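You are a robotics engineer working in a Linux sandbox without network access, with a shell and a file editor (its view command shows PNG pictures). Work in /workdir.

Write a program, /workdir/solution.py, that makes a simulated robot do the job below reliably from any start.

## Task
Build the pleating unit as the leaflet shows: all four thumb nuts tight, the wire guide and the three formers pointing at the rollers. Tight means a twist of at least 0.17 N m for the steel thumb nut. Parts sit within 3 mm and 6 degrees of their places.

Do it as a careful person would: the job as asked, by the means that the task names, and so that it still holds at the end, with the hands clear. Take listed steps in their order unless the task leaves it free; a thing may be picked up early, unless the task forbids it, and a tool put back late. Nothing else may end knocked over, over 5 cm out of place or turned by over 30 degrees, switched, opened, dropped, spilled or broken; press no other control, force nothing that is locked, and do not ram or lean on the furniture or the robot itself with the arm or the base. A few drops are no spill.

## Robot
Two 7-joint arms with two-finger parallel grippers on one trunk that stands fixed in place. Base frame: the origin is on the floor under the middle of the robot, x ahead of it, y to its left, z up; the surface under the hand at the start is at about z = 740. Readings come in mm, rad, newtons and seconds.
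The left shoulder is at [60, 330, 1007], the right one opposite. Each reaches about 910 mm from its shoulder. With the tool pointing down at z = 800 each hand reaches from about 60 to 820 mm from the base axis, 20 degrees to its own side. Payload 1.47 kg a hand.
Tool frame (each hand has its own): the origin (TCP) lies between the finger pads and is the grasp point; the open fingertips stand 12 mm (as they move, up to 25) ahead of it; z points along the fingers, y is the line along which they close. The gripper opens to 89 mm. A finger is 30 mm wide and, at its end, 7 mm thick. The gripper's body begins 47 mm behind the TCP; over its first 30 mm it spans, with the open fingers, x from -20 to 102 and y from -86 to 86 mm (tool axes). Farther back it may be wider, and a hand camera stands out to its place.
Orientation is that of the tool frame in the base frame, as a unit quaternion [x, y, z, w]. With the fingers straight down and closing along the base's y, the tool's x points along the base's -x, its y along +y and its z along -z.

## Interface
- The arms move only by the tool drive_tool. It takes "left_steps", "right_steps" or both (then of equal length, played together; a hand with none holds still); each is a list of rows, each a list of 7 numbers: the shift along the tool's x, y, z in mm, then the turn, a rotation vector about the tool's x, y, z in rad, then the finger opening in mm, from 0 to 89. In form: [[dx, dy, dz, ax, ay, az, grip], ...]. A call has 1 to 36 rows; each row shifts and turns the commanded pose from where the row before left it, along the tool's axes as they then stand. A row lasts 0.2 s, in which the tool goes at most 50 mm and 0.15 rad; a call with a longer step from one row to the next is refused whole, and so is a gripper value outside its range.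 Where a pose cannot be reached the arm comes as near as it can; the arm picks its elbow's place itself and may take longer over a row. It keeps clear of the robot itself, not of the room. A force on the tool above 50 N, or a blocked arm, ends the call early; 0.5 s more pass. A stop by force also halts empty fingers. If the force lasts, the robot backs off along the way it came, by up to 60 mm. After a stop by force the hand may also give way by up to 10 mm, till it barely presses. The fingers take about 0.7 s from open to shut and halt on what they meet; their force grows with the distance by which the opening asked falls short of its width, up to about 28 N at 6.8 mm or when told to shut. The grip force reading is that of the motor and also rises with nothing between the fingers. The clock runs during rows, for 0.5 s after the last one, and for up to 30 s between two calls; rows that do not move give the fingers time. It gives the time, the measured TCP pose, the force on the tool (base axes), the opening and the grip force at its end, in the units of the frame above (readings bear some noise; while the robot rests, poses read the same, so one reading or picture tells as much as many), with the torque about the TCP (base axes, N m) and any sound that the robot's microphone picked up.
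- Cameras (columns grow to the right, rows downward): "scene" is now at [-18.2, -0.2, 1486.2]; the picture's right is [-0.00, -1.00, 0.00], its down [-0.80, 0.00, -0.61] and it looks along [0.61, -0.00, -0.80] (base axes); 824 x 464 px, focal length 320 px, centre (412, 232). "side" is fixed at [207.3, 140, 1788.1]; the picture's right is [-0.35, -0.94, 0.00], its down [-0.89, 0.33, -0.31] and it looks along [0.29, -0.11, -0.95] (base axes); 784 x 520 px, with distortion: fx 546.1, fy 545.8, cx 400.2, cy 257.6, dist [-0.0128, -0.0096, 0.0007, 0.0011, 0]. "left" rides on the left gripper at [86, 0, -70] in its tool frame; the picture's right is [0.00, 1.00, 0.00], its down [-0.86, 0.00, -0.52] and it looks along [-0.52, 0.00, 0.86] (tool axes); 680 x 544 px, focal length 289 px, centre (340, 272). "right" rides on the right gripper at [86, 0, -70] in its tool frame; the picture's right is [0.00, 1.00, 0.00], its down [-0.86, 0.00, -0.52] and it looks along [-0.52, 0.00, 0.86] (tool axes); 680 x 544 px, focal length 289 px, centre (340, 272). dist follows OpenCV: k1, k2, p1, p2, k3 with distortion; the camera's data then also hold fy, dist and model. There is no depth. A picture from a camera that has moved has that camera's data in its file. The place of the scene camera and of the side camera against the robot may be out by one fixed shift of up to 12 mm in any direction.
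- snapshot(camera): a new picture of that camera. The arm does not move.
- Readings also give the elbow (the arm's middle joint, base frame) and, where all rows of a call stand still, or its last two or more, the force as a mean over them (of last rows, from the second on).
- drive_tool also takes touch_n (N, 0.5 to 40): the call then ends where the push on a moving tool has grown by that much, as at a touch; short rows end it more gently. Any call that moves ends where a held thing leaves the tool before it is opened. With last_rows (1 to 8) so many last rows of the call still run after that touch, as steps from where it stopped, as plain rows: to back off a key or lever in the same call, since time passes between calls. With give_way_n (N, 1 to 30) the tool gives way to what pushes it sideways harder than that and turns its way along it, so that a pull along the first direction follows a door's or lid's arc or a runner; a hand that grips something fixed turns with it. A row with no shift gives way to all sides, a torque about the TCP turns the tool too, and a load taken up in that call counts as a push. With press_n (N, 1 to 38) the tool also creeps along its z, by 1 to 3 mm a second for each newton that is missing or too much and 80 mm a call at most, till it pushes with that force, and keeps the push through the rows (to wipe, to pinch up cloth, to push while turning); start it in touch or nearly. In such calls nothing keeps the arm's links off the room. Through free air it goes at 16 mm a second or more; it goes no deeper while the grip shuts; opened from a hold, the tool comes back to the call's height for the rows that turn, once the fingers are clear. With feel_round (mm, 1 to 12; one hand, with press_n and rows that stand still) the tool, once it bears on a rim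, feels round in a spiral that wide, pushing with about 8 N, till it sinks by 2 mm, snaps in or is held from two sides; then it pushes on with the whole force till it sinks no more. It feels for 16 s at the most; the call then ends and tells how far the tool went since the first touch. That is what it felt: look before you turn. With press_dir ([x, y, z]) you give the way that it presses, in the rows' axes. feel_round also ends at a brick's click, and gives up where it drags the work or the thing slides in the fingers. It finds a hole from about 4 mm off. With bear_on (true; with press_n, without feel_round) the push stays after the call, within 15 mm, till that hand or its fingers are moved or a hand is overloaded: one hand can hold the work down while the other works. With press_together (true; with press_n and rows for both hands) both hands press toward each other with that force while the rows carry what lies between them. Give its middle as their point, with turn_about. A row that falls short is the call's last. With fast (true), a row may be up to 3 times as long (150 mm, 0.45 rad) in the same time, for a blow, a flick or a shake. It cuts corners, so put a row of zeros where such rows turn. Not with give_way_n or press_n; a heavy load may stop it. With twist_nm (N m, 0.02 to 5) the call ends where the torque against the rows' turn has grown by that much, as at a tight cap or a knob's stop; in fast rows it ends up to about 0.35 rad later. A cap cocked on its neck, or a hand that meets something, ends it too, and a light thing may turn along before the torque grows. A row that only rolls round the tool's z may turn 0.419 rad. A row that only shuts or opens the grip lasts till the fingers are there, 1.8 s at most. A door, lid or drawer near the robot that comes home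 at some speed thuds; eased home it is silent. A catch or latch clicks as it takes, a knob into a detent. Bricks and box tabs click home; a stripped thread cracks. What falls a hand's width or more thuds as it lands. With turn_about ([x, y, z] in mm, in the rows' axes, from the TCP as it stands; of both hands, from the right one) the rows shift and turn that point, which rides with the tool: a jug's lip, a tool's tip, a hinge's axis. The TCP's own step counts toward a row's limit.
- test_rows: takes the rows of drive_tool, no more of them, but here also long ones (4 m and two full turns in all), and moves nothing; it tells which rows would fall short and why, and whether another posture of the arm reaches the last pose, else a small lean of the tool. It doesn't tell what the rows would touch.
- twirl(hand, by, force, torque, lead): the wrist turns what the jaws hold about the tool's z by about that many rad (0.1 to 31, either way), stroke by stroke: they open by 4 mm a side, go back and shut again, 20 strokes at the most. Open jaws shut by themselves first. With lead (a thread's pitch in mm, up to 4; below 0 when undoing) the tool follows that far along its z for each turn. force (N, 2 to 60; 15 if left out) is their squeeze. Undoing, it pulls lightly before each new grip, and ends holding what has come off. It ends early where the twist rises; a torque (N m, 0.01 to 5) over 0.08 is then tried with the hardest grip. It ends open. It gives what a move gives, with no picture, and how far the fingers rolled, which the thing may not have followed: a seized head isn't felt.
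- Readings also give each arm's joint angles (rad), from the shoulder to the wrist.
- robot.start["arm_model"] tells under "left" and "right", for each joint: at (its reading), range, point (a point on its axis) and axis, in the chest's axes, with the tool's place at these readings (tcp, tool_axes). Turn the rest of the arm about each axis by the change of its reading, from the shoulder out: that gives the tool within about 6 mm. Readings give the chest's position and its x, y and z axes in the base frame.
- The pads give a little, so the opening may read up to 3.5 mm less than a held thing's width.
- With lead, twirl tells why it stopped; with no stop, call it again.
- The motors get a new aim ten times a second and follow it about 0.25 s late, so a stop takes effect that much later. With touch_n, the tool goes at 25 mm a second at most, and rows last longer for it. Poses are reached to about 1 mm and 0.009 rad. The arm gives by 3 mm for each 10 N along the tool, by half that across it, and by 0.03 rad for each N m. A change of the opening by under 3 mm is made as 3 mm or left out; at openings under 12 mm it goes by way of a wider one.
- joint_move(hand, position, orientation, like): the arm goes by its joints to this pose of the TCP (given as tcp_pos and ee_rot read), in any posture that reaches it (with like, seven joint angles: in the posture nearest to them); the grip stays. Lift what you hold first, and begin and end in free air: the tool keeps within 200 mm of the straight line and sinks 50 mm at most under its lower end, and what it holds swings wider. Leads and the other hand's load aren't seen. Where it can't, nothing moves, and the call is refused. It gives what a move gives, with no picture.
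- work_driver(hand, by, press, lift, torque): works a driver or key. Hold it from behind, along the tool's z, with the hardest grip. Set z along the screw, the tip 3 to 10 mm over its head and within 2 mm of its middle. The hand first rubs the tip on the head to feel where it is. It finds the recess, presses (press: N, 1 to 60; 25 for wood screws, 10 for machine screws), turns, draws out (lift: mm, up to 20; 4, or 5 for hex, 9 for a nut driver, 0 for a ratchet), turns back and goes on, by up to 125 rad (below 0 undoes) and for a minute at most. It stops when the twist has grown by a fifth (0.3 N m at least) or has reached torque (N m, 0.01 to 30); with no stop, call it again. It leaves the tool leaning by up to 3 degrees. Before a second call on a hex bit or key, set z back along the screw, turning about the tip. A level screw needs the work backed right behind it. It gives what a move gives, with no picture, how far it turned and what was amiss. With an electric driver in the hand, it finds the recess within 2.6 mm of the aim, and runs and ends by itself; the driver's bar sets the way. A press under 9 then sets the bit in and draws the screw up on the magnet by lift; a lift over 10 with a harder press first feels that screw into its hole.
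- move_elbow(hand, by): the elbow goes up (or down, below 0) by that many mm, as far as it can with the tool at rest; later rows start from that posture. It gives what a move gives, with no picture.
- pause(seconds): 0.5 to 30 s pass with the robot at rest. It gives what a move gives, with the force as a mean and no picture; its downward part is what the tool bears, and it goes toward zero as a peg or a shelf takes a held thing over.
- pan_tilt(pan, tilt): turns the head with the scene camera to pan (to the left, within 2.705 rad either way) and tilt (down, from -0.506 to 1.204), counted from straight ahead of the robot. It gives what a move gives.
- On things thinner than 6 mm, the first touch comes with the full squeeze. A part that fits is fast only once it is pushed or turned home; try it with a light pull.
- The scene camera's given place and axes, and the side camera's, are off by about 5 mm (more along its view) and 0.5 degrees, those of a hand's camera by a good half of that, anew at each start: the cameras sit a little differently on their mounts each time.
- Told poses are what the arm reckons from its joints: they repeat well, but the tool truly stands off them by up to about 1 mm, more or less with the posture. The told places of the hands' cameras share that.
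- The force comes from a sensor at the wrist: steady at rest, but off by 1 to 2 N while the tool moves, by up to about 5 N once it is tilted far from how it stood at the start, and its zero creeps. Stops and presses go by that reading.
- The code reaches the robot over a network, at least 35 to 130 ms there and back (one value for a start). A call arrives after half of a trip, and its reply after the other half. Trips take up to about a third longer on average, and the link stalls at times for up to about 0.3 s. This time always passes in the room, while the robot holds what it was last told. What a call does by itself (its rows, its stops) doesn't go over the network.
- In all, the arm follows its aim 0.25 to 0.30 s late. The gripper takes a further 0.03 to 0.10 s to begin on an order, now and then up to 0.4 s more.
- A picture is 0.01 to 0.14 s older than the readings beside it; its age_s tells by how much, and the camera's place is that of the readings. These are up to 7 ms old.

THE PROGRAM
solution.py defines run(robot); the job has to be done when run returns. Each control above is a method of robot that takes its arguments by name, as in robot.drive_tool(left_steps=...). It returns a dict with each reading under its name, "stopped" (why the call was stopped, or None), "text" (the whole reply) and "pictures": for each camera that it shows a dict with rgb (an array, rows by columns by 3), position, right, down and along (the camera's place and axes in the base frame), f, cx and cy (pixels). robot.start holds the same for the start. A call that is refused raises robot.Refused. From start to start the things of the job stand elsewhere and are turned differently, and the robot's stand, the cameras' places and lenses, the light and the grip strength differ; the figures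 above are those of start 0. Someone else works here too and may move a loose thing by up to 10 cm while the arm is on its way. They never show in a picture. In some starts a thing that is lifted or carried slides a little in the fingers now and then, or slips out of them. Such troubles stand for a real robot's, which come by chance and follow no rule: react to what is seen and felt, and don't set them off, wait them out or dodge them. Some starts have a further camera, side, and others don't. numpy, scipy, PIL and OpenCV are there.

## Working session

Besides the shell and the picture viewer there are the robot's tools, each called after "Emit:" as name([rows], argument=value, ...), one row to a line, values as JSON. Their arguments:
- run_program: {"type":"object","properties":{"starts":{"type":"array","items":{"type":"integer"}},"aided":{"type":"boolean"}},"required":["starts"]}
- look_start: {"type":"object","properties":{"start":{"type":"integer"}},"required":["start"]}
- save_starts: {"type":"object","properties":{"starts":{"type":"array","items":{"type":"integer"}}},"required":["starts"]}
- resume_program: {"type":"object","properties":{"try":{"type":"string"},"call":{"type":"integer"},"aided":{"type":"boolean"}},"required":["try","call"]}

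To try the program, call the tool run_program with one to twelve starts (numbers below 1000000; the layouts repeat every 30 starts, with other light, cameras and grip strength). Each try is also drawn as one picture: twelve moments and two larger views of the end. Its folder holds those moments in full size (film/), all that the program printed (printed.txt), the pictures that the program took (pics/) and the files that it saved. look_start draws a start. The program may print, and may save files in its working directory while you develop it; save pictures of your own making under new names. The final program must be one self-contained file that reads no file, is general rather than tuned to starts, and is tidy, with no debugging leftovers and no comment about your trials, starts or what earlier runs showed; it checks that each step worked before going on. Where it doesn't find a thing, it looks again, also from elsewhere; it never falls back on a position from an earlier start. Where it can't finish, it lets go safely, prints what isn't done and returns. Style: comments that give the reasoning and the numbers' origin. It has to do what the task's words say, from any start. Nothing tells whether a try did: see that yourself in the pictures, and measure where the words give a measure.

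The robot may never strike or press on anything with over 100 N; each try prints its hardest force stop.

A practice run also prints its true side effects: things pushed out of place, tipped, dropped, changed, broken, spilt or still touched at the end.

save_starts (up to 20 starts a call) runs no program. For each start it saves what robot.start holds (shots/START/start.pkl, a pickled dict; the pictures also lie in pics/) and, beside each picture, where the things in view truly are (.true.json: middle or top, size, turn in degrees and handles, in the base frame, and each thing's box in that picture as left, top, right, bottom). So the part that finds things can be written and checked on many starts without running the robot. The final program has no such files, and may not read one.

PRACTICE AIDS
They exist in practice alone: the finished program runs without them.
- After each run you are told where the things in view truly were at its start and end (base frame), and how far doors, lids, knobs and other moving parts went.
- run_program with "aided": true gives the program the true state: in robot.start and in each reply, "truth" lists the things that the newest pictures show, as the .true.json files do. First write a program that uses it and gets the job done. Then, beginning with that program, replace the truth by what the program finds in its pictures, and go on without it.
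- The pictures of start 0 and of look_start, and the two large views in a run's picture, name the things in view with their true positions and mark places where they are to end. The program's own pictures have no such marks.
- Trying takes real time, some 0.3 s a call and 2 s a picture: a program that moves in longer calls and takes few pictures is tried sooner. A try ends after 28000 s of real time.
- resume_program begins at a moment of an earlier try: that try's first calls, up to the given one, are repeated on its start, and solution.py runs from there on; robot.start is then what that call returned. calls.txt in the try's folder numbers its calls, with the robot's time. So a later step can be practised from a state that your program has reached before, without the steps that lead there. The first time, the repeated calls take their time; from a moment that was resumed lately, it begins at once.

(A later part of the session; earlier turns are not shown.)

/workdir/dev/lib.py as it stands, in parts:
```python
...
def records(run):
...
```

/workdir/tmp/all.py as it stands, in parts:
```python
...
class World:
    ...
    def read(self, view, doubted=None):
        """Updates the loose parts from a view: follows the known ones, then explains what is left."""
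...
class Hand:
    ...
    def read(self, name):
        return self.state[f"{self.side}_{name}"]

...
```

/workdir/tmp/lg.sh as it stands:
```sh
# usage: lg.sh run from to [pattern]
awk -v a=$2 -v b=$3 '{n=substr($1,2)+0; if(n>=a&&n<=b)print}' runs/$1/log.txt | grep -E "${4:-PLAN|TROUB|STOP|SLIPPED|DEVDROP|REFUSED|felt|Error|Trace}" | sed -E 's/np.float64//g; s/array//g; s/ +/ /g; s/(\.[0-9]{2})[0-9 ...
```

Emit:
run_program(starts=[44,1,2,3], aided=true)

```text
start 44: the program ran to its end; ended at 1703 s after 583 calls; force stops 0; side effects: none; picture: runs/017_start44/film.png
truly, at the start (base frame, mm): gold saddle middle [475.0, 306.0, 751.0], turned -42.0 degrees; gold saddle middle [751.0, -460.0, 751.0], turned -110.0 degrees; bare metal roller middle [667.0, 287.0, 764.0], turned -84.0 degrees; black saddle middle [565.0, 239.0, 756.0], turned -151.0 degrees; black saddle middle [802.0, -382.0, 756.0], turned 71.0 degrees; red rubber roller middle [735.0, 295.0, 764.0], turned -84.0 degrees; blue saddle middle [574.0, 320.0, 748.0], turned 51.0 degrees; blue saddle middle [489.0, -163.0, 748.0], turned -170.0 degrees; orange wire guide middle [613.0, -335.0, 761.0], turned -73.0 degrees; yellow pleat former middle [776.0, -176.0, 758.0], turned -53.0 degrees; green pleat former middle [879.0, -183.0, 756.0], turned 34.0 degrees; purple pleat former middle [683.0, -172.0, 755.0], turned -78.0 degrees; steel thumb nut middle [537.0, -81.0, 747.0], turned 69.0 degrees; steel thumb nut middle [543.0, -150.0, 747.0], turned -100.0 degrees; steel thumb nut middle [584.0, -284.0, 747.0], turned -85.0 degrees; steel thumb nut middle [626.0, -261.0, 747.0], turned -86.0 degrees
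truly, at the end (base frame, mm): gold saddle middle [688.0, 113.0, 765.0], turned -90.0 degrees; gold saddle middle [688.0, -112.0, 765.0], turned -90.0 degrees; bare metal roller middle [688.0, -1.0, 775.0], turned 90.0 degrees; black saddle middle [688.0, 112.0, 792.0], turned -90.0 degrees; black saddle middle [689.0, -112.0, 792.0], turned 90.0 degrees; red rubber roller middle [689.0, -1.0, 808.0], turned 90.0 degrees; blue saddle middle [688.0, -112.0, 816.0], turned -90.0 degrees; blue saddle middle [688.0, 112.0, 816.0], turned -90.0 degrees; orange wire guide middle [621.0, 66.0, 775.0], turned -90.0 degrees; yellow pleat former middle [621.0, 23.0, 772.0], turned -90.0 degrees; green pleat former middle [621.0, -22.0, 770.0], turned -90.0 degrees; purple pleat former middle [621.0, -65.0, 769.0], turned -90.0 degrees; steel thumb nut middle [714.0, 112.0, 831.0], turned 87.0 degrees; steel thumb nut middle [662.0, 112.0, 831.0], turned -70.0 degrees; steel thumb nut middle [662.0, -112.0, 831.0], turned -92.0 degrees; steel thumb nut middle [714.0, -112.0, 831.0], turned -97.0 degrees

start 1: the program ran to its end; ended at 2134 s after 781 calls; force stops 0; side effects: none; picture: runs/017_start1/film.png
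truly, at the start (base frame, mm): gold saddle middle [459.0, 315.0, 751.0], turned 48.0 degrees; gold saddle middle [357.0, -177.0, 751.0], turned 21.0 degrees; bare metal roller middle [685.0, 320.0, 764.0], turned -66.0 degrees; black saddle middle [389.0, 58.0, 756.0], turned 90.0 degrees; black saddle middle [420.0, -253.0, 756.0], turned 24.0 degrees; red rubber roller middle [747.0, 347.0, 764.0], turned -66.0 degrees; blue saddle middle [561.0, 186.0, 748.0], turned -111.0 degrees; blue saddle middle [670.0, -196.0, 748.0], turned 137.0 degrees; orange wire guide middle [740.0, -325.0, 761.0], turned 73.0 degrees; yellow pleat former middle [730.0, -106.0, 758.0], turned 27.0 degrees; green pleat former middle [634.0, -352.0, 756.0], turned -21.0 degrees; purple pleat former middle [773.0, -265.0, 755.0], turned -95.0 degrees; steel thumb nut middle [594.0, -174.0, 747.0], turned -169.0 degrees; steel thumb nut middle [474.0, -131.0, 747.0], turned -32.0 degrees; steel thumb nut middle [550.0, -254.0, 747.0], turned 69.0 degrees; steel thumb nut middle [543.0, -409.0, 747.0], turned 161.0 degrees
truly, at the end (base frame, mm): gold saddle middle [638.0, -111.0, 765.0], turned -90.0 degrees; gold saddle middle [637.0, 113.0, 765.0], turned 90.0 degrees; bare metal roller middle [638.0, 1.0, 775.0], turned -90.0 degrees; black saddle middle [638.0, 112.0, 792.0], turned 90.0 degrees; black saddle middle [638.0, -112.0, 792.0], turned 90.0 degrees; red rubber roller middle [639.0, 1.0, 808.0], turned 90.0 degrees; blue saddle middle [638.0, 112.0, 816.0], turned -90.0 degrees; blue saddle middle [638.0, -111.0, 816.0], turned 89.0 degrees; orange wire guide middle [570.0, 66.0, 775.0], turned -90.0 degrees; yellow pleat former middle [571.0, 22.0, 772.0], turned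 -90.0 degrees; green pleat former middle [571.0, -22.0, 770.0], turned -90.0 degrees; purple pleat former middle [571.0, -66.0, 769.0], turned -90.0 degrees; steel thumb nut middle [664.0, 112.0, 831.0], turned -53.0 degrees; steel thumb nut middle [612.0, 112.0, 831.0], turned 5.0 degrees; steel thumb nut middle [612.0, -112.0, 831.0], turned 42.0 degrees; steel thumb nut middle [664.0, -112.0, 831.0], turned 136.0 degrees

start 2: the program ran to its end; ended at 1559 s after 568 calls; force stops 0; side effects: none; picture: runs/017_start2/film.png
truly, at the start (base frame, mm): gold saddle middle [354.0, 83.0, 751.0], turned -94.0 degrees; gold saddle middle [435.0, 90.0, 751.0], turned 151.0 degrees; bare metal roller middle [606.0, 302.0, 764.0], turned -99.0 degrees; black saddle middle [778.0, 329.0, 756.0], turned 152.0 degrees; black saddle middle [507.0, -489.0, 756.0], turned -52.0 degrees; red rubber roller middle [673.0, 291.0, 764.0], turned -99.0 degrees; blue saddle middle [441.0, 336.0, 748.0], turned 39.0 degrees; blue saddle middle [435.0, -203.0, 748.0], turned -50.0 degrees; orange wire guide middle [810.0, -302.0, 761.0], turned -49.0 degrees; yellow pleat former middle [766.0, -2.0, 758.0], turned 29.0 degrees; green pleat former middle [625.0, -359.0, 756.0], turned 110.0 degrees; purple pleat former middle [749.0, -166.0, 755.0], turned -177.0 degrees; steel thumb nut middle [519.0, -205.0, 747.0], turned -59.0 degrees; steel thumb nut middle [664.0, -214.0, 747.0], turned 129.0 degrees; steel thumb nut middle [675.0, -288.0, 747.0], turned 52.0 degrees; steel thumb nut middle [498.0, -324.0, 747.0], turned 1.0 degrees
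truly, at the end (base frame, mm): gold saddle middle [638.0, 112.0, 765.0], turned -90.0 degrees; gold saddle middle [638.0, -112.0, 765.0], turned 90.0 degrees; bare metal roller middle [638.0, 1.0, 775.0], turned 90.0 degrees; black saddle middle [638.0, 112.0, 792.0], turned 90.0 degrees; black saddle middle [637.0, -112.0, 792.0], turned -90.0 degrees; red rubber roller middle [637.0, 0.0, 808.0], turned 90.0 degrees; blue saddle middle [638.0, 111.0, 816.0], turned 90.0 degrees; blue saddle middle [637.0, -112.0, 816.0], turned -91.0 degrees; orange wire guide middle [571.0, 66.0, 775.0], turned -90.0 degrees; yellow pleat former middle [570.0, 22.0, 772.0], turned -90.0 degrees; green pleat former middle [571.0, -22.0, 770.0], turned -90.0 degrees; purple pleat former middle [571.0, -66.0, 769.0], turned -90.0 degrees; steel thumb nut middle [612.0, -112.0, 831.0], turned -85.0 degrees; steel thumb nut middle [612.0, 112.0, 831.0], turned 104.0 degrees; steel thumb nut middle [664.0, 112.0, 831.0], turned 104.0 degrees; steel thumb nut middle [664.0, -112.0, 831.0], turned -15.0 degrees

start 3: the program ran to its end; ended at 2307 s after 616 calls; force stops 0; side effects: none; picture: runs/017_start3/film.png
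truly, at the start (base frame, mm): gold saddle middle [594.0, 379.0, 751.0], turned -23.0 degrees; gold saddle middle [629.0, -291.0, 751.0], turned 98.0 degrees; bare metal roller middle [680.0, 457.0, 764.0], turned -78.0 degrees; black saddle middle [493.0, 445.0, 756.0], turned -140.0 degrees; black saddle middle [369.0, 27.0, 756.0], turned 47.0 degrees; red rubber roller middle [746.0, 471.0, 764.0], turned -78.0 degrees; blue saddle middle [441.0, 233.0, 748.0], turned -5.0 degrees; blue saddle middle [432.0, -77.0, 748.0], turned -114.0 degrees; orange wire guide middle [698.0, -171.0, 761.0], turned -88.0 degrees; yellow pleat former middle [610.0, -100.0, 758.0], turned 80.0 degrees; green pleat former middle [586.0, -161.0, 756.0], turned -75.0 degrees; purple pleat former middle [695.0, -102.0, 755.0], turned -107.0 degrees; steel thumb nut middle [487.0, 32.0, 747.0], turned 21.0 degrees; steel thumb nut middle [604.0, -43.0, 747.0], turned -54.0 degrees; steel thumb nut middle [523.0, -49.0, 747.0], turned 162.0 degrees; steel thumb nut middle [497.0, -211.0, 747.0], turned -179.0 degrees
truly, at the end (base frame, mm): gold saddle middle [638.0, 262.0, 765.0], turned -90.0 degrees; gold saddle middle [637.0, 37.0, 765.0], turned 89.0 degrees; bare metal roller middle [638.0, 149.0, 775.0], turned -90.0 degrees; black saddle middle [637.0, 37.0, 792.0], turned -90.0 degrees; black saddle middle [638.0, 261.0, 792.0], turned 90.0 degrees; red rubber roller middle [637.0, 150.0, 808.0], turned -90.0 degrees; blue saddle middle [637.0, 37.0, 816.0], turned 89.0 degrees; blue saddle middle [638.0, 261.0, 816.0], turned -91.0 degrees; orange wire guide middle [571.0, 216.0, 775.0], turned -90.0 degrees; yellow pleat former middle [571.0, 171.0, 772.0], turned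 -90.0 degrees; green pleat former middle [571.0, 128.0, 770.0], turned -90.0 degrees; purple pleat former middle [570.0, 84.0, 769.0], turned -90.0 degrees; steel thumb nut middle [612.0, 262.0, 831.0], turned 46.0 degrees; steel thumb nut middle [664.0, 262.0, 831.0], turned -23.0 degrees; steel thumb nut middle [611.0, 38.0, 831.0], turned 122.0 degrees; steel thumb nut middle [663.0, 38.0, 831.0], turned 149.0 degrees
```

```bash
cd /workdir; cat > tmp/sm.sh <<'EOF'
for d in runs/$1_start*; do echo "== $d plans $(grep -c ' PLAN' $d/log.txt) twirls $(grep -c '\] twirl' $d/log.txt)"; grep -E "TROUB|UNMAN|REFUSED|NOPLAN|felt|SLIPPED|Error" $d/log.txt | sed -E 's/^\[[0-9]+ t=[0-9]+\] //; s/\[.*//; s/-?[0-9.]+/#/g' | sort | uniq -c | sort -rn | cut -c1-140; done
EOF
chmod +x tmp/sm.sh; tmp/sm.sh 017; tmp/lg.sh 017_start3 1 700 'twirl|PLAN thumb|seat.*nut' 210; tmp/lg.sh 017_start2 1 700 'twirl|seat.*nut' 170
```

```text
== runs/017_start1 plans 24 twirls 17
      1 TROUBLE the thumb nut slipped out of the fingers
      1 TROUBLE the red roller does not go into its place
      1 TROUBLE the fingers met something on their way to the blue saddle
      1 TROUBLE the fingers did not close properly on the blue saddle
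      1 TROUBLE the blue saddle slipped out of the fingers
      1 SLIPPED 
== runs/017_start2 plans 18 twirls 15
== runs/017_start3 plans 16 twirls 24
      1 UNMANAGED right 
== runs/017_start44 plans 18 twirls 16
      1 TROUBLE the fingers did not close properly on the gold saddle
[237 t=372] PLAN thumb nut [523. -49. 747.] turns 0.0 q 0.84 right w 24.0 open 42.0 lean 0.0 G [ 0. 0. 21.1] cost 0.37 -> near right thumb nut drop 0
[265 t=472] twirl [-0.16 -0.26 4.9 ] 17.98 7 | est-true [-0.94 0.46 -4.2 ] yaw -176.0 tilt 0
[271 t=545] twirl [-0.46 0.84 1.1 ] 17.98 7 | est-true [-0.94 0.46 -1.2 ] yaw -124.0 tilt 0
[277 t=626] twirl [-0.46 0.14 0.1 ] 12.71 8 | est-true [-0.94 0.46 -0.2 ] yaw 125.0 tilt 0
[286 t=667] STOP twirl the twist at the wrist rose to the torque asked for
[286 t=667] twirl [-0.16 0.64 0.4 ] 4.94 4 | est-true [-0.94 0.46 -0.2 ] yaw 124.0 tilt 0
[290 t=673] seat near right thumb nut [0.12 0.08 1.11] 1.2 0.85 | est-true [-0.4 0.49 0.91] yaw 124.0 tilt 0
[290 t=673] PLAN thumb nut [ 497. -210. 747.] turns 0.0 q 0.92 right w 24.0 open 42.0 lean 0.0 G [ 0. 0. 21.1] cost 0.37 -> far right thumb nut drop 0
[312 t=761] twirl [0.04 0.85 4.2 ] 17.98 7 | est-true [-0.94 0.45 -4.2 ] yaw -146.0 tilt 0
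[319 t=836] twirl [-0.16 0.05 1.1 ] 17.98 7 | est-true [-0.94 0.45 -1.2 ] yaw -94.0 tilt 0
[326 t=911] twirl [0.34 0.25 0.4 ] 9.58 8 | est-true [-0.94 0.45 -0.2 ] yaw 156.0 tilt 0
[334 t=980] twirl [-0.66 -0.25 -0.7 ] 14.84 6 | est-true [-0.94 0.45 -0.2 ] yaw 154.0 tilt 0
[341 t=1055] twirl [0.34 1.65 0.1 ] 11.71 7 | est-true [-0.94 0.45 -0.2 ] yaw 153.0 tilt 0
[348 t=1155] twirl [-0.46 -0.65 0.8 ] 7.98 12 | est-true [ 0.06 0.45 -0.2 ] yaw 152.0 tilt 0
[352 t=1161] seat far right thumb nut [0.17 0.16 1.02] 1.05 0.86 | est-true [-0.25 -0.13 0.82] yaw 152.0 tilt 0
[360 t=1225] STOP twirl the arm has no room for the strokes
[360 t=1225] twirl [-2.06 -0.95 1.1 ] 6.65 9 | est-true [ 0.06 0.45 -0.2 ] yaw 151.0 tilt 0
[364 t=1298] twirl [-0.76 -0.05 1. ] 15.01 8 | est-true [ 0.06 1.45 -0.2 ] yaw 150.0 tilt 0
[370 t=1346] STOP twirl the twist at the wrist rose to the torque asked for
[370 t=1346] twirl [-0.76 0.45 -0.1 ] 3.46 5 | est-true [ 0.06 1.45 -0.2 ] yaw 149.0 tilt 0
[374 t=1352] seat far right thumb nut [ 0.39 -0.06 1.82] 1.84 0.9 | est-true [-0.19 0.84 1.62] yaw 149.0 tilt 0
[374 t=1352] PLAN thumb nut [486. 32. 747.] turns 0.0 q 0.9 left w 24.0 open 42.0 lean 0.0 G [ 0. 0. 21.1] cost 0.38 -> near left thumb nut drop 0
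[401 t=1451] twirl [-0.05 -0.03 5.4 ] 19.2 7 | est-true [-0.15 -0.47 -4.2 ] yaw 30.0 tilt 0
[409 t=1530] twirl [ 0.05 -0.03 3.3 ] 19.2 7 | est-true [-0.15 -0.47 -0.2 ] yaw 48.0 tilt 0
[415 t=1571] STOP twirl the twist at the wrist rose to the torque asked for
[415 t=1571] twirl [0.45 0.07 0.6 ] 5.06 4 | est-true [-0.15 -0.47 -0.2 ] yaw 47.0 tilt 0
[419 t=1579] seat near left thumb nut [ 0.18 -0.03 -0.06] 0.04 0.8 | est-true [-0.27 -0.64 -0.26] yaw 47.0 tilt 0
[419 t=1579] PLAN thumb nut [604. -43. 747.] turns 0.0 q 0.94 left w 24.0 open 42.0 lean 0.0 G [ 0. 0. 21.1] cost 0.39 -> far left thumb nut drop 0
[442 t=1670] twirl [-0.75 0.05 4.8 ] 19.02 7 | est-true [-0.15 -0.45 -4.2 ] yaw -24.0 tilt 0
[446 t=1743] twirl [-0.05 -0.45 2.9 ] 19.02 7 | est-true [-0.15 -0.45 -0.2 ] yaw -18.0 tilt 0
[451 t=1820] twirl [-0.45 -0.05 0.4 ] 15.9 7 | est-true [-0.15 -0.45 -0.2 ] yaw -21.0 tilt 0
[459 t=1904] twirl [ 0.25 -1.05 0. ] 13.79 8 | est-true [-0.15 -0.45 -0.2 ] yaw -23.0 tilt 0
[462 t=1920] STOP twirl the twist at the wrist rose to the torque asked for
[462 t=1920] twirl [-0.15 -0.15 1. ] 0.17 2 | est-true [-0.15 -0.45 -0.2 ] yaw -23.0 tilt 0
[466 t=1923] seat far left thumb nut [0.14 0.12 0.29] 0.32 0.89 | est-true [-0.33 -0.57 0.09] yaw -23.0 tilt 0
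[473 t=2002] STOP twirl the twist at the wrist rose to the torque asked for
[473 t=2002] twirl [-0.86 -0.36 -0.6 ] 6.47 9 | est-true [ 0.06 0.46 -0.2 ] yaw 122.0 tilt 0
[481 t=2070] STOP twirl the twist at the wrist rose to the torque asked for
[481 t=2070] twirl [-0.76 -0.25 1. ] 5.01 7 | est-true [ 0.06 0.45 -0.2 ] yaw 149.0 tilt 0
[490 t=2134] STOP twirl the twist at the wrist rose to the torque asked for
[490 t=2134] twirl [0.05 0.07 0.6 ] 10.35 6 | est-true [-0.15 -0.47 -0.2 ] yaw 46.0 tilt 0
[269 t=487] twirl [-0.1 0.2 5.7] 18.15 7 | est-true [-0.1 -0.2 -4.2] yaw -35.0 tilt 0
[272 t=556] twirl [-0.3 -0.1 1.5] 18.5 7 | est-true [-0.1 -0.2 -1.2] yaw -16.0 tilt 0
[276 t=591] STOP twirl the twist at the wrist rose to the torque asked for
[276 t=591] twirl [-0.5 -0. 1.4] 3.3 4 | est-true [-0.1 -0.2 -0.2] yaw -85.0 tilt 0
[280 t=594] seat near right thumb nut [0.12 0.23 0.75] 0.84 0.89 | est-true [-0.15 -0.27 0.55] yaw -85.0 tilt 0
[304 t=688] twirl [0.2 0.32 4.9 ] 18.33 7 | est-true [-0.1 -0.22 -4.2 ] yaw 29.0 tilt 0
[309 t=762] twirl [0.4 0.42 3.2 ] 18.33 7 | est-true [-0.1 -0.22 -1.2 ] yaw 59.0 tilt 0
[315 t=810] STOP twirl the twist at the wrist rose to the torque asked for
[315 t=810] twirl [ 0.3 -0.08 1.5 ] 5.79 5 | est-true [-0.1 -0.22 -0.2 ] yaw -13.0 tilt 0
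[319 t=813] seat far right thumb nut [0.09 0.18 0.66] 0.68 0.82 | est-true [-0.01 -0.54 0.46] yaw -13.0 tilt 0
[346 t=911] twirl [-0.29 0.1 5.9 ] 17.8 7 | est-true [-0.01 -0.2 -4.2 ] yaw 173.0 tilt 0
[355 t=988] twirl [0.31 0.2 0.5 ] 17.8 7 | est-true [-0.01 -0.2 -1.2 ] yaw -128.0 tilt 0
[359 t=1020] STOP twirl the twist at the wrist rose to the torque asked for
[359 t=1020] twirl [-0.39 -0. 1.5 ] 2.13 4 | est-true [-0.01 -0.2 -0.2 ] yaw 106.0 tilt 0
[363 t=1024] seat near left thumb nut [ 0.1 -0.09 0.8 ] 0.87 0.88 | est-true [-0.03 -0.23 0.6 ] yaw 106.0 tilt 0
[409 t=1151] twirl [-0.08 0.28 6.5 ] 18.5 7 | est-true [-0.12 -1.28 -4.2 ] yaw 127.0 tilt 0
[412 t=1220] twirl [-0.38 0.08 2.7 ] 18.5 7 | est-true [-0.12 -1.28 -1.2 ] yaw 149.0 tilt 0
[417 t=1246] STOP twirl the twist at the wrist rose to the torque asked for
[417 t=1246] twirl [-0.48 0.18 0.9 ] 0.7 2 | est-true [-0.12 -1.28 -0.2 ] yaw 104.0 tilt 0
[421 t=1249] seat far left thumb nut [0.13 0.04 0.59] 0.64 0.91 | est-true [-0.87 -1.23 0.39] yaw 104.0 tilt 0
[433 t=1280] STOP twirl the twist at the wrist rose to the torque asked for
[433 t=1280] twirl [ 0.2 -0.2 0.5] 0.17 2 | est-true [-0.1 -0.2 -0.2] yaw -85.0 tilt 0
[439 t=1353] STOP twirl the twist at the wrist rose to the torque asked for
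[439 t=1353] twirl [-0.1 0.02 0.8 ] 8.94 9 | est-true [-0.1 -0.22 -0.2 ] yaw -15.0 tilt 0
[451 t=1381] STOP twirl the twist at the wrist rose to the torque asked for
[451 t=1381] twirl [-0.09 -0.1 0.6 ] 0.02 2 | est-true [-0.01 -0.2 -0.2 ] yaw 104.0 tilt 0
```

```bash
cd /workdir && python - <<'EOF'
exec(open('dev/lib.py').read())
start,rec=records('017_start3')
for n in (326,334,370):
    print(n,rec[n-1][2]['text'][:900],'\n',{k:v for k,v in rec[n-1][2].items() if k not in('text','truth','pictures') and not k.startswith('left')})
for run in ('017_start3','017_start2','017_start1','017_start44'):
    start,rec=records(run)
    print(run,sorted({(k[:1],round(r[k],0)) for nm,kk,r in rec if nm=='drive_tool' and not isinstance(r,str) for k in('left_gripper_force','right_gripper_force') if r[k]>15}))
EOF
tmp/lg.sh 017_start1 1 800 'twirl|seat.*nut' 130;tmp/lg.sh 017_start44 1 800 'twirl|seat.*nut' 130
```

```text
326 time: 910.9
left_tcp_pos: [359.1, 439.1, 1010.4]
left_ee_rot: [0.707, -0.707, 0.001, -0.001]
left_wrist_force: [0.4, 0.1, 0.7]
left_mean force: [0.47, -0.02, 0.62]
left_torque: [-0.03, 0.05, -0.01]
left_opening: 88.9
left_gripper_force: 0.1
left_joint angles: [-0.168, -0.557, -0.148, 2.421, -0.082, 1.272, -1.841]
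left_elbow: [-51.1, 319.1, 1283.0]
right_tcp_pos: [663.4, 38.7, 852.3]
right_ee_rot: [0.997, -0.075, -0.005, 0.0]
right_wrist_force: [-0.4, -0.1, -0.3]
right_mean force: [-0.31, -0.13, -0.46]
right_torque: [0.04, -0.08, 0.04]
right_opening: 36.7
right_gripper_force: 0.1
right_joint angles: [0.539, 1.065, 0.019, 0.74, -0.009, 1.344, 0.7]
right_elbow: [300.9, -185.0, 1103.0]
chest position: [0.0, 0.2, 1007.0]
chest axes: [[1.0, 0.0, 0.0], [0.0, 1.0, 0.0], [0.0, 0.0, 1.0]]
head pan, tilt: [0.182, 0.937]
fingers rolled: 9.582
strokes: 8 
 {'stopped': None, 'time': 910.9, 'right_tcp_pos': [663.4, 38.7, 852.3], 'right_ee_rot': [0.997, -0.075, -0.005, 0.0], 'right_wrist_force': [-0.4, -0.1, -0.3], 'right_mean force': [-0.31, -0.13, -0.46], 'right_torque': [0.04, -0.08, 0.04], 'right_opening': 36.7, 'right_gripper_force': 0.1, 'right_joint angles': [0.539, 1.065, 0.019, 0.74, -0.009, 1.344, 0.7], 'right_elbow': [300.9, -185.0, 1103.0], 'chest position': [0.0, 0.2, 1007.0], 'chest axes': [[1.0, 0.0, 0.0], [0.0, 1.0, 0.0], [0.0, 0.0, 1.0]], 'head pan, tilt': [0.182, 0.937], 'fingers rolled': 9.582, 'strokes': 8}
334 time: 980.5
left_tcp_pos: [359.1, 439.1, 1010.4]
left_ee_rot: [0.707, -0.707, 0.001, -0.001]
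left_wrist_force: [0.3, 0.1, 1.1]
left_mean force: [0.25, -0.09, 0.97]
left_torque: [-0.03, 0.03, -0.02]
left_opening: 88.9
left_gripper_force: 0.0
left_joint angles: [-0.166, -0.557, -0.148, 2.421, -0.082, 1.272, -1.841]
left_elbow: [-51.1, 319.1, 1283.0]
right_tcp_pos: [662.4, 38.2, 851.2]
right_ee_rot: [-0.425, 0.905, 0.0, 0.001]
right_wrist_force: [0.0, -0.2, -0.3]
right_mean force: [0.09, -0.15, -0.1]
right_torque: [0.05, -0.02, 0.03]
right_opening: 36.7
right_gripper_force: 0.1
right_joint angles: [0.672, 1.052, -0.295, 0.791, 0.264, 1.325, 2.719]
right_elbow: [287.9, -167.9, 1107.9]
chest position: [0.0, 0.2, 1007.0]
chest axes: [[1.0, 0.0, 0.0], [0.0, 1.0, 0.0], [0.0, 0.0, 1.0]]
head pan, tilt: [0.182, 0.937]
fingers rolled: 14.835
strokes: 6 
 {'stopped': None, 'time': 980.5, 'right_tcp_pos': [662.4, 38.2, 851.2], 'right_ee_rot': [-0.425, 0.905, 0.0, 0.001], 'right_wrist_force': [0.0, -0.2, -0.3], 'right_mean force': [0.09, -0.15, -0.1], 'right_torque': [0.05, -0.02, 0.03], 'right_opening': 36.7, 'right_gripper_force': 0.1, 'right_joint angles': [0.672, 1.052, -0.295, 0.791, 0.264, 1.325, 2.719], 'right_elbow': [287.9, -167.9, 1107.9], 'chest position': [0.0, 0.2, 1007.0], 'chest axes': [[1.0, 0.0, 0.0], [0.0, 1.0, 0.0], [0.0, 0.0, 1.0]], 'head pan, tilt': [0.182, 0.937], 'fingers rolled': 14.835, 'strokes': 6}
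370 time: 1345.8
left_tcp_pos: [359.1, 439.1, 1010.4]
left_ee_rot: [0.707, -0.707, 0.001, -0.001]
left_wrist_force: [-0.3, 0.3, 0.6]
left_mean force: [-0.46, 0.4, 0.63]
left_torque: [-0.06, -0.06, -0.01]
left_opening: 88.9
left_gripper_force: 0.1
left_joint angles: [-0.164, -0.559, -0.152, 2.421, -0.084, 1.272, -1.84]
left_elbow: [-51.1, 320.0, 1283.1]
right_tcp_pos: [662.3, 38.9, 851.8]
right_ee_rot: [0.714, 0.7, 0.002, 0.0]
right_wrist_force: [0.3, -0.1, -0.3]
right_mean force: [0.09, -0.17, -0.4]
right_torque: [0.06, 0.01, 0.04]
right_opening: 35.9
right_gripper_force: 0.1
right_joint angles: [0.466, 1.045, 0.199, 0.791, -0.176, 1.318, -0.939]
right_elbow: [304.9, -195.0, 1110.0]
chest position: [0.0, 0.2, 1007.0]
chest axes: [[1.0, 0.0, 0.0], [0.0, 1.0, 0.0], [0.0, 0.0, 1.0]]
head pan, tilt: [0.182, 0.937]
fingers rolled: 3.456
strokes: 5
stopped: the twist at the wrist rose to the torqu 
 {'stopped': 'the twist at the wrist rose to the torque asked for', 'time': 1345.8, 'right_tcp_pos': [662.3, 38.9, 851.8], 'right_ee_rot': [0.714, 0.7, 0.002, 0.0], 'right_wrist_force': [0.3, -0.1, -0.3], 'right_mean force': [0.09, -0.17, -0.4], 'right_torque': [0.06, 0.01, 0.04], 'right_opening': 35.9, 'right_gripper_force': 0.1, 'right_joint angles': [0.466, 1.045, 0.199, 0.791, -0.176, 1.318, -0.939], 'right_elbow': [304.9, -195.0, 1110.0], 'chest position': [0.0, 0.2, 1007.0], 'chest axes': [[1.0, 0.0, 0.0], [0.0, 1.0, 0.0], [0.0, 0.0, 1.0]], 'head pan, tilt': [0.182, 0.937], 'fingers rolled': 3.456, 'strokes': 5}
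017_start3 [('l', 19.0), ('l', 20.0), ('l', 21.0), ('r', 19.0), ('r', 20.0), ('r', 21.0)]
017_start2 [('l', 27.0), ('l', 28.0), ('l', 29.0), ('r', 27.0), ('r', 28.0), ('r', 29.0)]
017_start1 [('l', 22.0), ('l', 23.0), ('l', 27.0), ('l', 28.0), ('l', 29.0), ('r', 22.0), ('r', 23.0), ('r', 27.0), ('r', 28.0), ('r', 29.0)]
017_start44 [('l', 23.0), ('l', 27.0), ('l', 28.0), ('l', 29.0), ('r', 27.0), ('r', 28.0)]
[460 t=810] twirl [-0.86 0.52 5. ] 19.37 7 | est-true [ 0.46 -0.12 -4.2 ] yaw -15.0 tilt 0
[470 t=902] twirl [-0.36 0.32 1.6 ] 19.46 8 | est-true [ 0.46 -0.12 -0.2 ] yaw 7.0 tilt 0
[475 t=924] STOP twirl the twist at the wrist rose to the torque asked for
[475 t=924] twirl [-0.36 0.22 1.2 ] 0.17 2 | est-true [ 0.46 -0.12 -0.2 ] yaw 7.0 tilt 0
[479 t=927] seat near left thumb nut [ 0.04 -0.1 0.87] 0.94 0.86 | est-true [0.59 0.35 0.67] yaw 7.0 tilt 0
[508 t=1030] twirl [0.31 0.28 5.6 ] 18.15 7 | est-true [-0.21 0.12 -4.2 ] yaw 96.0 tilt 0
[513 t=1101] twirl [1.11 0.48 1.1 ] 18.5 7 | est-true [-0.21 0.12 -1.2 ] yaw 122.0 tilt 0
[519 t=1176] STOP twirl the twist at the wrist rose to the torque asked for
[519 t=1176] twirl [ 0.71 -0.32 -2. ] 10.18 8 | est-true [-0.21 0.12 -0.2 ] yaw 46.0 tilt 0
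[523 t=1183] seat near right thumb nut [0.22 0.08 1.31] 1.36 0.97 | est-true [0.85 0.34 1.11] yaw 46.0 tilt 0
[559 t=1288] twirl [0.41 0.52 4.4 ] 18.33 7 | est-true [-0.21 -0.12 -4.2 ] yaw 177.0 tilt 0
[566 t=1364] twirl [0.31 0.32 2.1 ] 18.33 7 | est-true [-0.21 -0.12 -1.2 ] yaw -153.0 tilt 0
[575 t=1406] STOP twirl the twist at the wrist rose to the torque asked for
[575 t=1406] twirl [0.61 0.42 1.1 ] 2.67 4 | est-true [-0.21 -0.12 -0.2 ] yaw 138.0 tilt 0
[579 t=1408] seat far right thumb nut [-0.02 0.13 1.06] 1.1 0.93 | est-true [0.75 0.5 0.86] yaw 138.0 tilt 0
[627 t=1538] twirl [-1.16 0.86 5.1 ] 19.2 7 | est-true [ 1.46 -0.36 -4.2 ] yaw -65.0 tilt 0
[632 t=1611] twirl [-1.06 1.06 1.1 ] 19.02 7 | est-true [ 1.46 -0.36 -0.2 ] yaw -52.0 tilt 0
[640 t=1639] STOP twirl the twist at the wrist rose to the torque asked for
[640 t=1639] twirl [-0.56 0.86 1.1 ] 0.17 2 | est-true [ 1.46 -0.36 -0.2 ] yaw -53.0 tilt 0
[644 t=1642] seat far left thumb nut [ 0.3 -0.13 1.14] 1.15 0.97 | est-true [1.36 0.71 0.94] yaw -53.0 tilt 0
[649 t=1716] twirl [-0.26 0.52 -0.6 ] 5.72 9 | est-true [ 1.46 -0.12 -0.2 ] yaw 5.0 tilt 0
[656 t=1736] STOP twirl the twist at the wrist rose to the torque asked for
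[656 t=1736] twirl [-0.36 0.32 0.4 ] 0.19 2 | est-true [ 1.46 -0.12 -0.2 ] yaw 5.0 tilt 0
[668 t=1821] twirl [-0.49 -0.12 -0.1 ] 7.98 8 | est-true [-0.21 0.12 -0.2 ] yaw 44.0 tilt 0
[673 t=1899] STOP twirl the twist at the wrist rose to the torque asked for
[673 t=1899] twirl [-0.69 1.08 -1.6 ] 12.76 9 | est-true [-0.21 0.12 -0.2 ] yaw 42.0 tilt 0
[683 t=1976] STOP twirl the twist at the wrist rose to the torque asked for
[683 t=1976] twirl [ 0.41 1.32 -2. ] 11.21 9 | est-true [-0.21 -0.12 -0.2 ] yaw 136.0 tilt 0
[278 t=501] twirl [-0.92 0.76 4.5 ] 19.02 7 | est-true [ 0.32 -1.16 -4.2 ] yaw -58.0 tilt 0
[285 t=580] twirl [-0.12 0.86 0.5 ] 19.02 7 | est-true [ 0.32 -1.16 -0.2 ] yaw -55.0 tilt 0
[290 t=603] STOP twirl the twist at the wrist rose to the torque asked for
[290 t=603] twirl [-0.02 0.56 0.6 ] 0.17 2 | est-true [ 0.32 -1.16 -0.2 ] yaw -63.0 tilt 0
[294 t=606] seat near left thumb nut [0.11 0.02 0.62] 0.68 0.91 | est-true [ 0.21 -0.2 0.42] yaw -63.0 tilt 0
[319 t=701] twirl [-0.31 1.47 5. ] 19.02 7 | est-true [ 0.31 -1.57 -4.2 ] yaw 94.0 tilt 0
[327 t=798] twirl [-0.31 2.27 1.7 ] 19.09 9 | est-true [ 0.31 -1.57 -0.2 ] yaw 99.0 tilt 0
[335 t=897] STOP twirl the twist at the wrist rose to the torque asked for
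[335 t=897] twirl [-0.01 1.37 -1.6 ] 6.46 11 | est-true [ 0.31 -1.57 -0.2 ] yaw 87.0 tilt 0
[339 t=899] seat far left thumb nut [0.38 0.14 0.84] 0.89 0.94 | est-true [-0.45 -0.05 0.64] yaw 87.0 tilt 0
[367 t=999] twirl [ 0.1 -0.6 5.2] 18.33 7 | est-true [ 0.4 -0.8 -4.2] yaw -49.0 tilt 0
[372 t=1071] twirl [ 0.7 -0.2 2.2] 18.33 7 | est-true [ 0.4 -0.8 -1.2] yaw -15.0 tilt 0
[378 t=1099] STOP twirl the twist at the wrist rose to the torque asked for
[378 t=1099] twirl [0.4 0.5 0.8] 1.75 3 | est-true [ 0.4 -0.8 -0.2] yaw -92.0 tilt 0
[382 t=1106] seat near right thumb nut [0.34 0.05 1.25] 1.32 0.88 | est-true [ 1. -1.3 1.05] yaw -92.0 tilt 0
[406 t=1198] twirl [ 0.2 -0.47 5.5 ] 18.33 7 | est-true [ 0.4 -0.73 -4.2 ] yaw -58.0 tilt 0
[411 t=1270] twirl [-0.1 -0.47 1.8 ] 18.33 7 | est-true [ 0.4 -0.73 -1.2 ] yaw -27.0 tilt 0
[416 t=1306] STOP twirl the twist at the wrist rose to the torque asked for
[416 t=1306] twirl [-0.2 -0.57 1.5 ] 2.65 4 | est-true [ 0.4 -0.73 -0.2 ] yaw -97.0 tilt 0
[420 t=1309] seat far right thumb nut [ 0.11 -0.07 0.82] 0.84 0.82 | est-true [ 0.3 -1.52 0.62] yaw -97.0 tilt 0
[427 t=1388] twirl [-0.32 0.46 -1.8 ] 6.58 9 | est-true [ 0.32 -1.16 -0.2 ] yaw -69.0 tilt 0
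[433 t=1446] STOP twirl the twist at the wrist rose to the torque asked for
[433 t=1446] twirl [-0.32 0.56 -1.5 ] 7.17 6 | est-true [ 0.32 -1.16 -0.2 ] yaw -70.0 tilt 0
[442 t=1470] STOP twirl the twist at the wrist rose to the torque asked for
[442 t=1470] twirl [-0.61 1.17 0. ] 0.3 2 | est-true [ 0.31 -1.57 -0.2 ] yaw 87.0 tilt 0
[456 t=1519] STOP twirl the twist at the wrist rose to the torque asked for
[456 t=1519] twirl [-0.2 0.5 -1.9] 4.4 4 | est-true [ 0.4 -0.8 -0.2] yaw -92.0 tilt 0
```

```bash
cd /workdir && awk '/PLAN red roller/{f=1} /PLAN blue/{f=0} f' runs/017_start1/log.txt | grep -v "  fit\|\] plate" | sed -E 's/np.float64//g; s/ +/ /g; s/(\.[0-9]{2})[0-9]+/\1/g' | cut -c1-170; sed -n 270,280p runs/017_start3/calls.txt | cut -c1-150
```

```text
[177 t=293] PLAN red roller [747. 347. 764.] turns 0.0 q 0.9 left w 32.0 open 50.0 lean 0.0 G [ 0. 0. 13.7] cost 0.55 -> red roller drop 0
[183 t=305] again [-0.52 0.4 0. ] 0.0 0.87 False True
[188 t=313] gripped red roller 31.6 32.0 [-0.25 -0.67 0.4 ] [-0.1, 0.3, -0.4]
[189 t=313] hold [-18.48 -0.19 0.32] [0.01 0.64 1.03] 0.64 | est-true [-6.65 16.33 -0.1 ] yaw -66.0 tilt 0
[193 t=318] hold [-0.21 0.07 0.73] [ 0.01 16.98 -0.79] 0.71 | est-true [-0.04 18.4 -0.71] yaw -90.0 tilt 0
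[194 t=321] settled [ 0. -0.09 42.69] [ 0.75 -7.03 -3.79]
[195 t=324] down to 32.2 height 31.79 [-0.2, 0.7, -3.1] [-0.11, -0.02, 0.01]
[196 t=325] down to 7 height 7.04 [0.5, 0.8, -2.6] [-0.19, -0.04, 0.08]
[197 t=328] down to -2 height 5.18 [0.1, 0.4, -1.0] [-0.28, -0.04, 0.02]
[199 t=329] hold [0.52 0.04 0.65] [-0.01 15.96 -0.46] 0.68 | est-true [-0.1 17.18 -0.97] yaw -90.0 tilt 1
[200 t=332] settled [-0.11 -0.05 42.31] [-5.28 5.78 -4.15]
[201 t=335] down to 32.2 height 32.41 [-0.4, 0.6, -3.2] [-0.1, -0.05, -0.01]
[202 t=336] down to 7 height 7.11 [-0.1, 0.4, -2.7] [-0.1, -0.02, 0.0]
[203 t=339] down to -2 height 5.48 [-0.4, 0.6, -1.1] [-0.27, -0.01, 0.0]
[205 t=340] hold [0.2 0.07 0.63] [-0.03 14.96 -0.81] 0.67 | est-true [ 0.59 18.11 -1.42] yaw -90.0 tilt 2
[208 t=346] settled [ 0.36 0.16 42.04] [-0.44 2.79 5.61]
[209 t=349] down to 32.2 height 31.74 [-0.3, 0.8, -3.2] [-0.13, -0.05, 0.0]
[210 t=350] down to 7 height 8.61 [-0.3, 0.3, -1.2] [-0.31, -0.01, -0.03]
[211 t=353] down to -2 height 3.68 [-1.0, 0.5, -1.1] [-0.25, -0.02, -0.06]
[213 t=354] hold [-0.3 -0.01 -0.2 ] [ 0.15 13.66 2.6 ] 0.69 | est-true [ 0.5 17.67 -1.01] yaw -90.0 tilt 1
[215 t=359] settled [ 0.01 0.24 42.46] [-8.42 0.01 1.87]
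[216 t=362] down to 32.2 height 32.56 [-0.3, 0.6, -3.2] [-0.1, -0.05, 0.01]
[217 t=363] down to 7 height 6.96 [-0.2, 0.9, -3.1] [-0.14, -0.03, 0.02]
[218 t=365] down to -2 height 4.55 [-0.2, 1.3, -1.6] [-0.23, 0.01, -0.02]
[220 t=367] hold [0.31 0.02 0.54] [-0.02 18.95 -0.32] 0.68 | est-true [ 0.01 18.23 -1.25] yaw -90.0 tilt 2
[224 t=375] settled [-0.04 -0.04 42.44] [-8.99 -1.62 7.14]
[225 t=378] down to 32.2 height 32.24 [-0.3, 0.7, -3.2] [-0.11, -0.04, 0.0]
[226 t=379] down to 7 height 7.47 [-0.3, 0.7, -2.1] [-0.21, -0.05, 0.0]
[227 t=381] down to -2 height 5.49 [-0.6, 0.8, -1.9] [-0.24, -0.03, -0.02]
[227 t=381] TROUBLE the red roller does not go into its place
[239 t=397] PLAN red roller [747. 346. 764.] turns 0.0 q 0.89 left w 32.0 open 50.0 lean 0.0 G [ 0. 0. 13.7] cost 0.66 -> red roller drop 0
[242 t=408] again [-0.63 1.68 0. ] 0.0 0.9 False True
[247 t=418] gripped red roller 32.0 32.0 [-0.04 -0.91 0.2 ] [0.2, 0.6, -0.2]
[248 t=418] hold [-18.94 -0.22 0.1 ] [ 0.02 -7.02 -1.11] 0.61 | est-true [ 6.82 -16.85 0.2 ] yaw -66.0 tilt 1
[253 t=430] hold [-0.16 0.11 0.77] [ 0.01 18.14 -0.48] 0.7 | est-true [ 0.73 18.66 -1.37] yaw 90.0 tilt 1
[255 t=434] settled [-0.26 -0.17 42.72] [-1.21 1.47 -6.62]
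[256 t=437] down to 32.2 height 31.92 [0.1, 0.3, -3.2] [-0.06, 0.01, 0.01]
[257 t=439] down to 7 height 6.96 [0.3, 1.0, -2.0] [-0.19, -0.03, 0.05]
[258 t=441] down to -2 height 4.45 [0.3, 1.0, -0.8] [-0.23, 0.02, 0.02]
[260 t=443] hold [0.46 0.07 0.66] [-0.01 20.63 -0.57] 0.69 | est-true [ 0.56 17.79 -0.7 ] yaw 90.0 tilt 1
[265 t=452] settled [-0.48 -0.12 42.5 ] [-3.45 2.99 -4.78]
[266 t=455] down to 32.2 height 31.4 [-0.3, 0.3, -3.4] [-0.07, -0.04, 0.0]
[267 t=456] down to 7 height 7.97 [0.1, 0.1, -3.1] [-0.02, -0.01, -0.01]
[268 t=458] down to -2 height 5.33 [-0.4, 0.3, -1.5] [-0.24, -0.01, -0.01]
[270 t=460] hold [-0.05 -0.01 -0.04] [ 0.02 -2.97 0.83] 0.69 | est-true [-0.11 17.29 -0.42] yaw 90.0 tilt 2
[273 t=466] settled [-0.35 0.08 42.52] [-1.93 -7.13 8.45]
[274 t=469] down to 32.2 height 32.32 [-0.4, 0.4, -3.3] [-0.07, -0.07, 0.01]
[275 t=470] down to 7 height 7.72 [-0.4, 0.4, -2.4] [-0.15, -0.08, 0.01]
[276 t=473] down to -2 height 4.63 [-0.9, 0.4, -2.1] [-0.17, -0.05, -0.05]
[278 t=474] hold [-0.13 -0.04 -0.08] [0.08 7.84 2.37] 0.71 | est-true [-0.09 18.11 -0.65] yaw 90.0 tilt 1
[281 t=480] settled [-0.32 -0.19 41.73] [7.22 4.26 0.03]
[282 t=483] down to 32.2 height 31.63 [-0.8, 0.4, -3.6] [-0.06, -0.13, 0.02]
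[283 t=484] down to 7 height 7.43 [-0.3, 0.4, -3.4] [-0.09, -0.09, 0.03]
[284 t=487] down to -2 height 4.37 [-0.6, 0.3, -1.9] [-0.23, -0.1, 0.01]
[286 t=489] hold [17.48 0.03 -0.43] [-0.02 13.1 -0.05] 0.71 | est-true [-0.37 0.54 -1.39] yaw 90.0 tilt 1
[290 t=496] settled [-0.42 0.21 41.81] [2.6 4.3 1.24]
[291 t=499] down to 32.2 height 31.81 [-0.4, 0.8, -3.6] [-0.14, -0.06, 0.0]
[292 t=501] down to 7 height 7.41 [-0.7, 0.9, -3.5] [-0.13, -0.12, 0.0]
[293 t=503] down to -2 height -0.51 [-1.2, 0.8, -0.9] [-0.38, -0.04, -0.11]
[298 t=507] seat red roller [ 0.69 1.22 -0. ] 0.6 0.88 | est-true [ 0.03 0.66 -0.2 ] yaw 90.0 tilt 1
270 483.5 s drive_tool
271 545.0 s twirl
272 550.6 s drive_tool
273 551.6 s drive_tool
274 553.2 s drive_tool
275 554.9 s drive_tool
276 556.5 s drive_tool
277 625.7 s twirl
278 626.7 s drive_tool
279 627.9 s drive_tool
280 629.6 s drive_tool
```

```bash
cd /workdir && python -c "
import cv2,numpy as np; cv2.imwrite('tmp/a.png',np.hstack([cv2.imread(f'runs/017_start1/fit{n}.jpg')[:950,430:930] for n in (189,193,286)]))"; cat tmp/k6.py
```

```text
exec(open('dev/lib.py').read())
import re,io
_LOG=io.StringIO(); E={}; rng=np.random.default_rng(0)
for run in sys.argv[1:]:
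    job,V,rec=calib(run); prev=None
    L=open(f'runs/{run}/log.txt').read().splitlines(); grip=False
    for l in L:
        if 'gripped' in l: grip=True
        m=re.match(r'\[(\d+) t=\d+\] hold',l)
        if not m: continue
        n=int(m[1]); v=V[n](); hand=[h for h in job.hands if h.side==rec[n-1][1]['camera']][0]
        tip=apply(v.tool,(0,0,20))
        t=min(truth_at(rec,n),key=lambda t:np.linalg.norm(t['centre']-tip)); kind,T=truthT(t)
        first,grip=grip,False
        if t['tilt']>2 and kind.family!='roller': continue
        if kind.family=='former': T=at_height(T,t['foot_top_z'][0])
        e=inv(v.tool)@T
        if first:
            hand.hold=e.copy(); hand.hold[1,3]=0; hand.hold[0,3]+=rng.normal()*.5; ok=job.see_hold(hand,v,kind,False); d=hand.hold[:3,3]-e[:3,3]; prev=hand.hold.copy(); e0=e
            E.setdefault((kind.name,'grip'),[]).append(d)
            if not ok or np.linalg.norm(d)>1.7: print(run,n,kind.name,'grip',ok,d,_LOG.getvalue().splitlines()[-2][-12:])
            continue
        if prev is None or distance(e,e0)>2: print(run,n,'true slide',e[:3,3]-e0[:3,3])
        for dz in (0,-3):
            hand.hold=inv(v.tool)@shifted(v.tool@prev,-dz*Z)
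            ok=job.see_hold(hand,v,kind,True); d=hand.hold[:3,3]-prev[:3,3]
            E.setdefault((kind.name,dz),[]).append(d)
            if not ok or np.linalg.norm(d)>1.2 or angle(hand.hold,prev)>.03: print(run,n,kind.name,dz,ok,d,round(angle(hand.hold,prev),2),_LOG.getvalue().splitlines()[-2][-12:])
for k,e in sorted(E.items(),key=str):
    if k[1]!=-3: print(k,len(e),np.mean(e,0),np.std(e,0))
```

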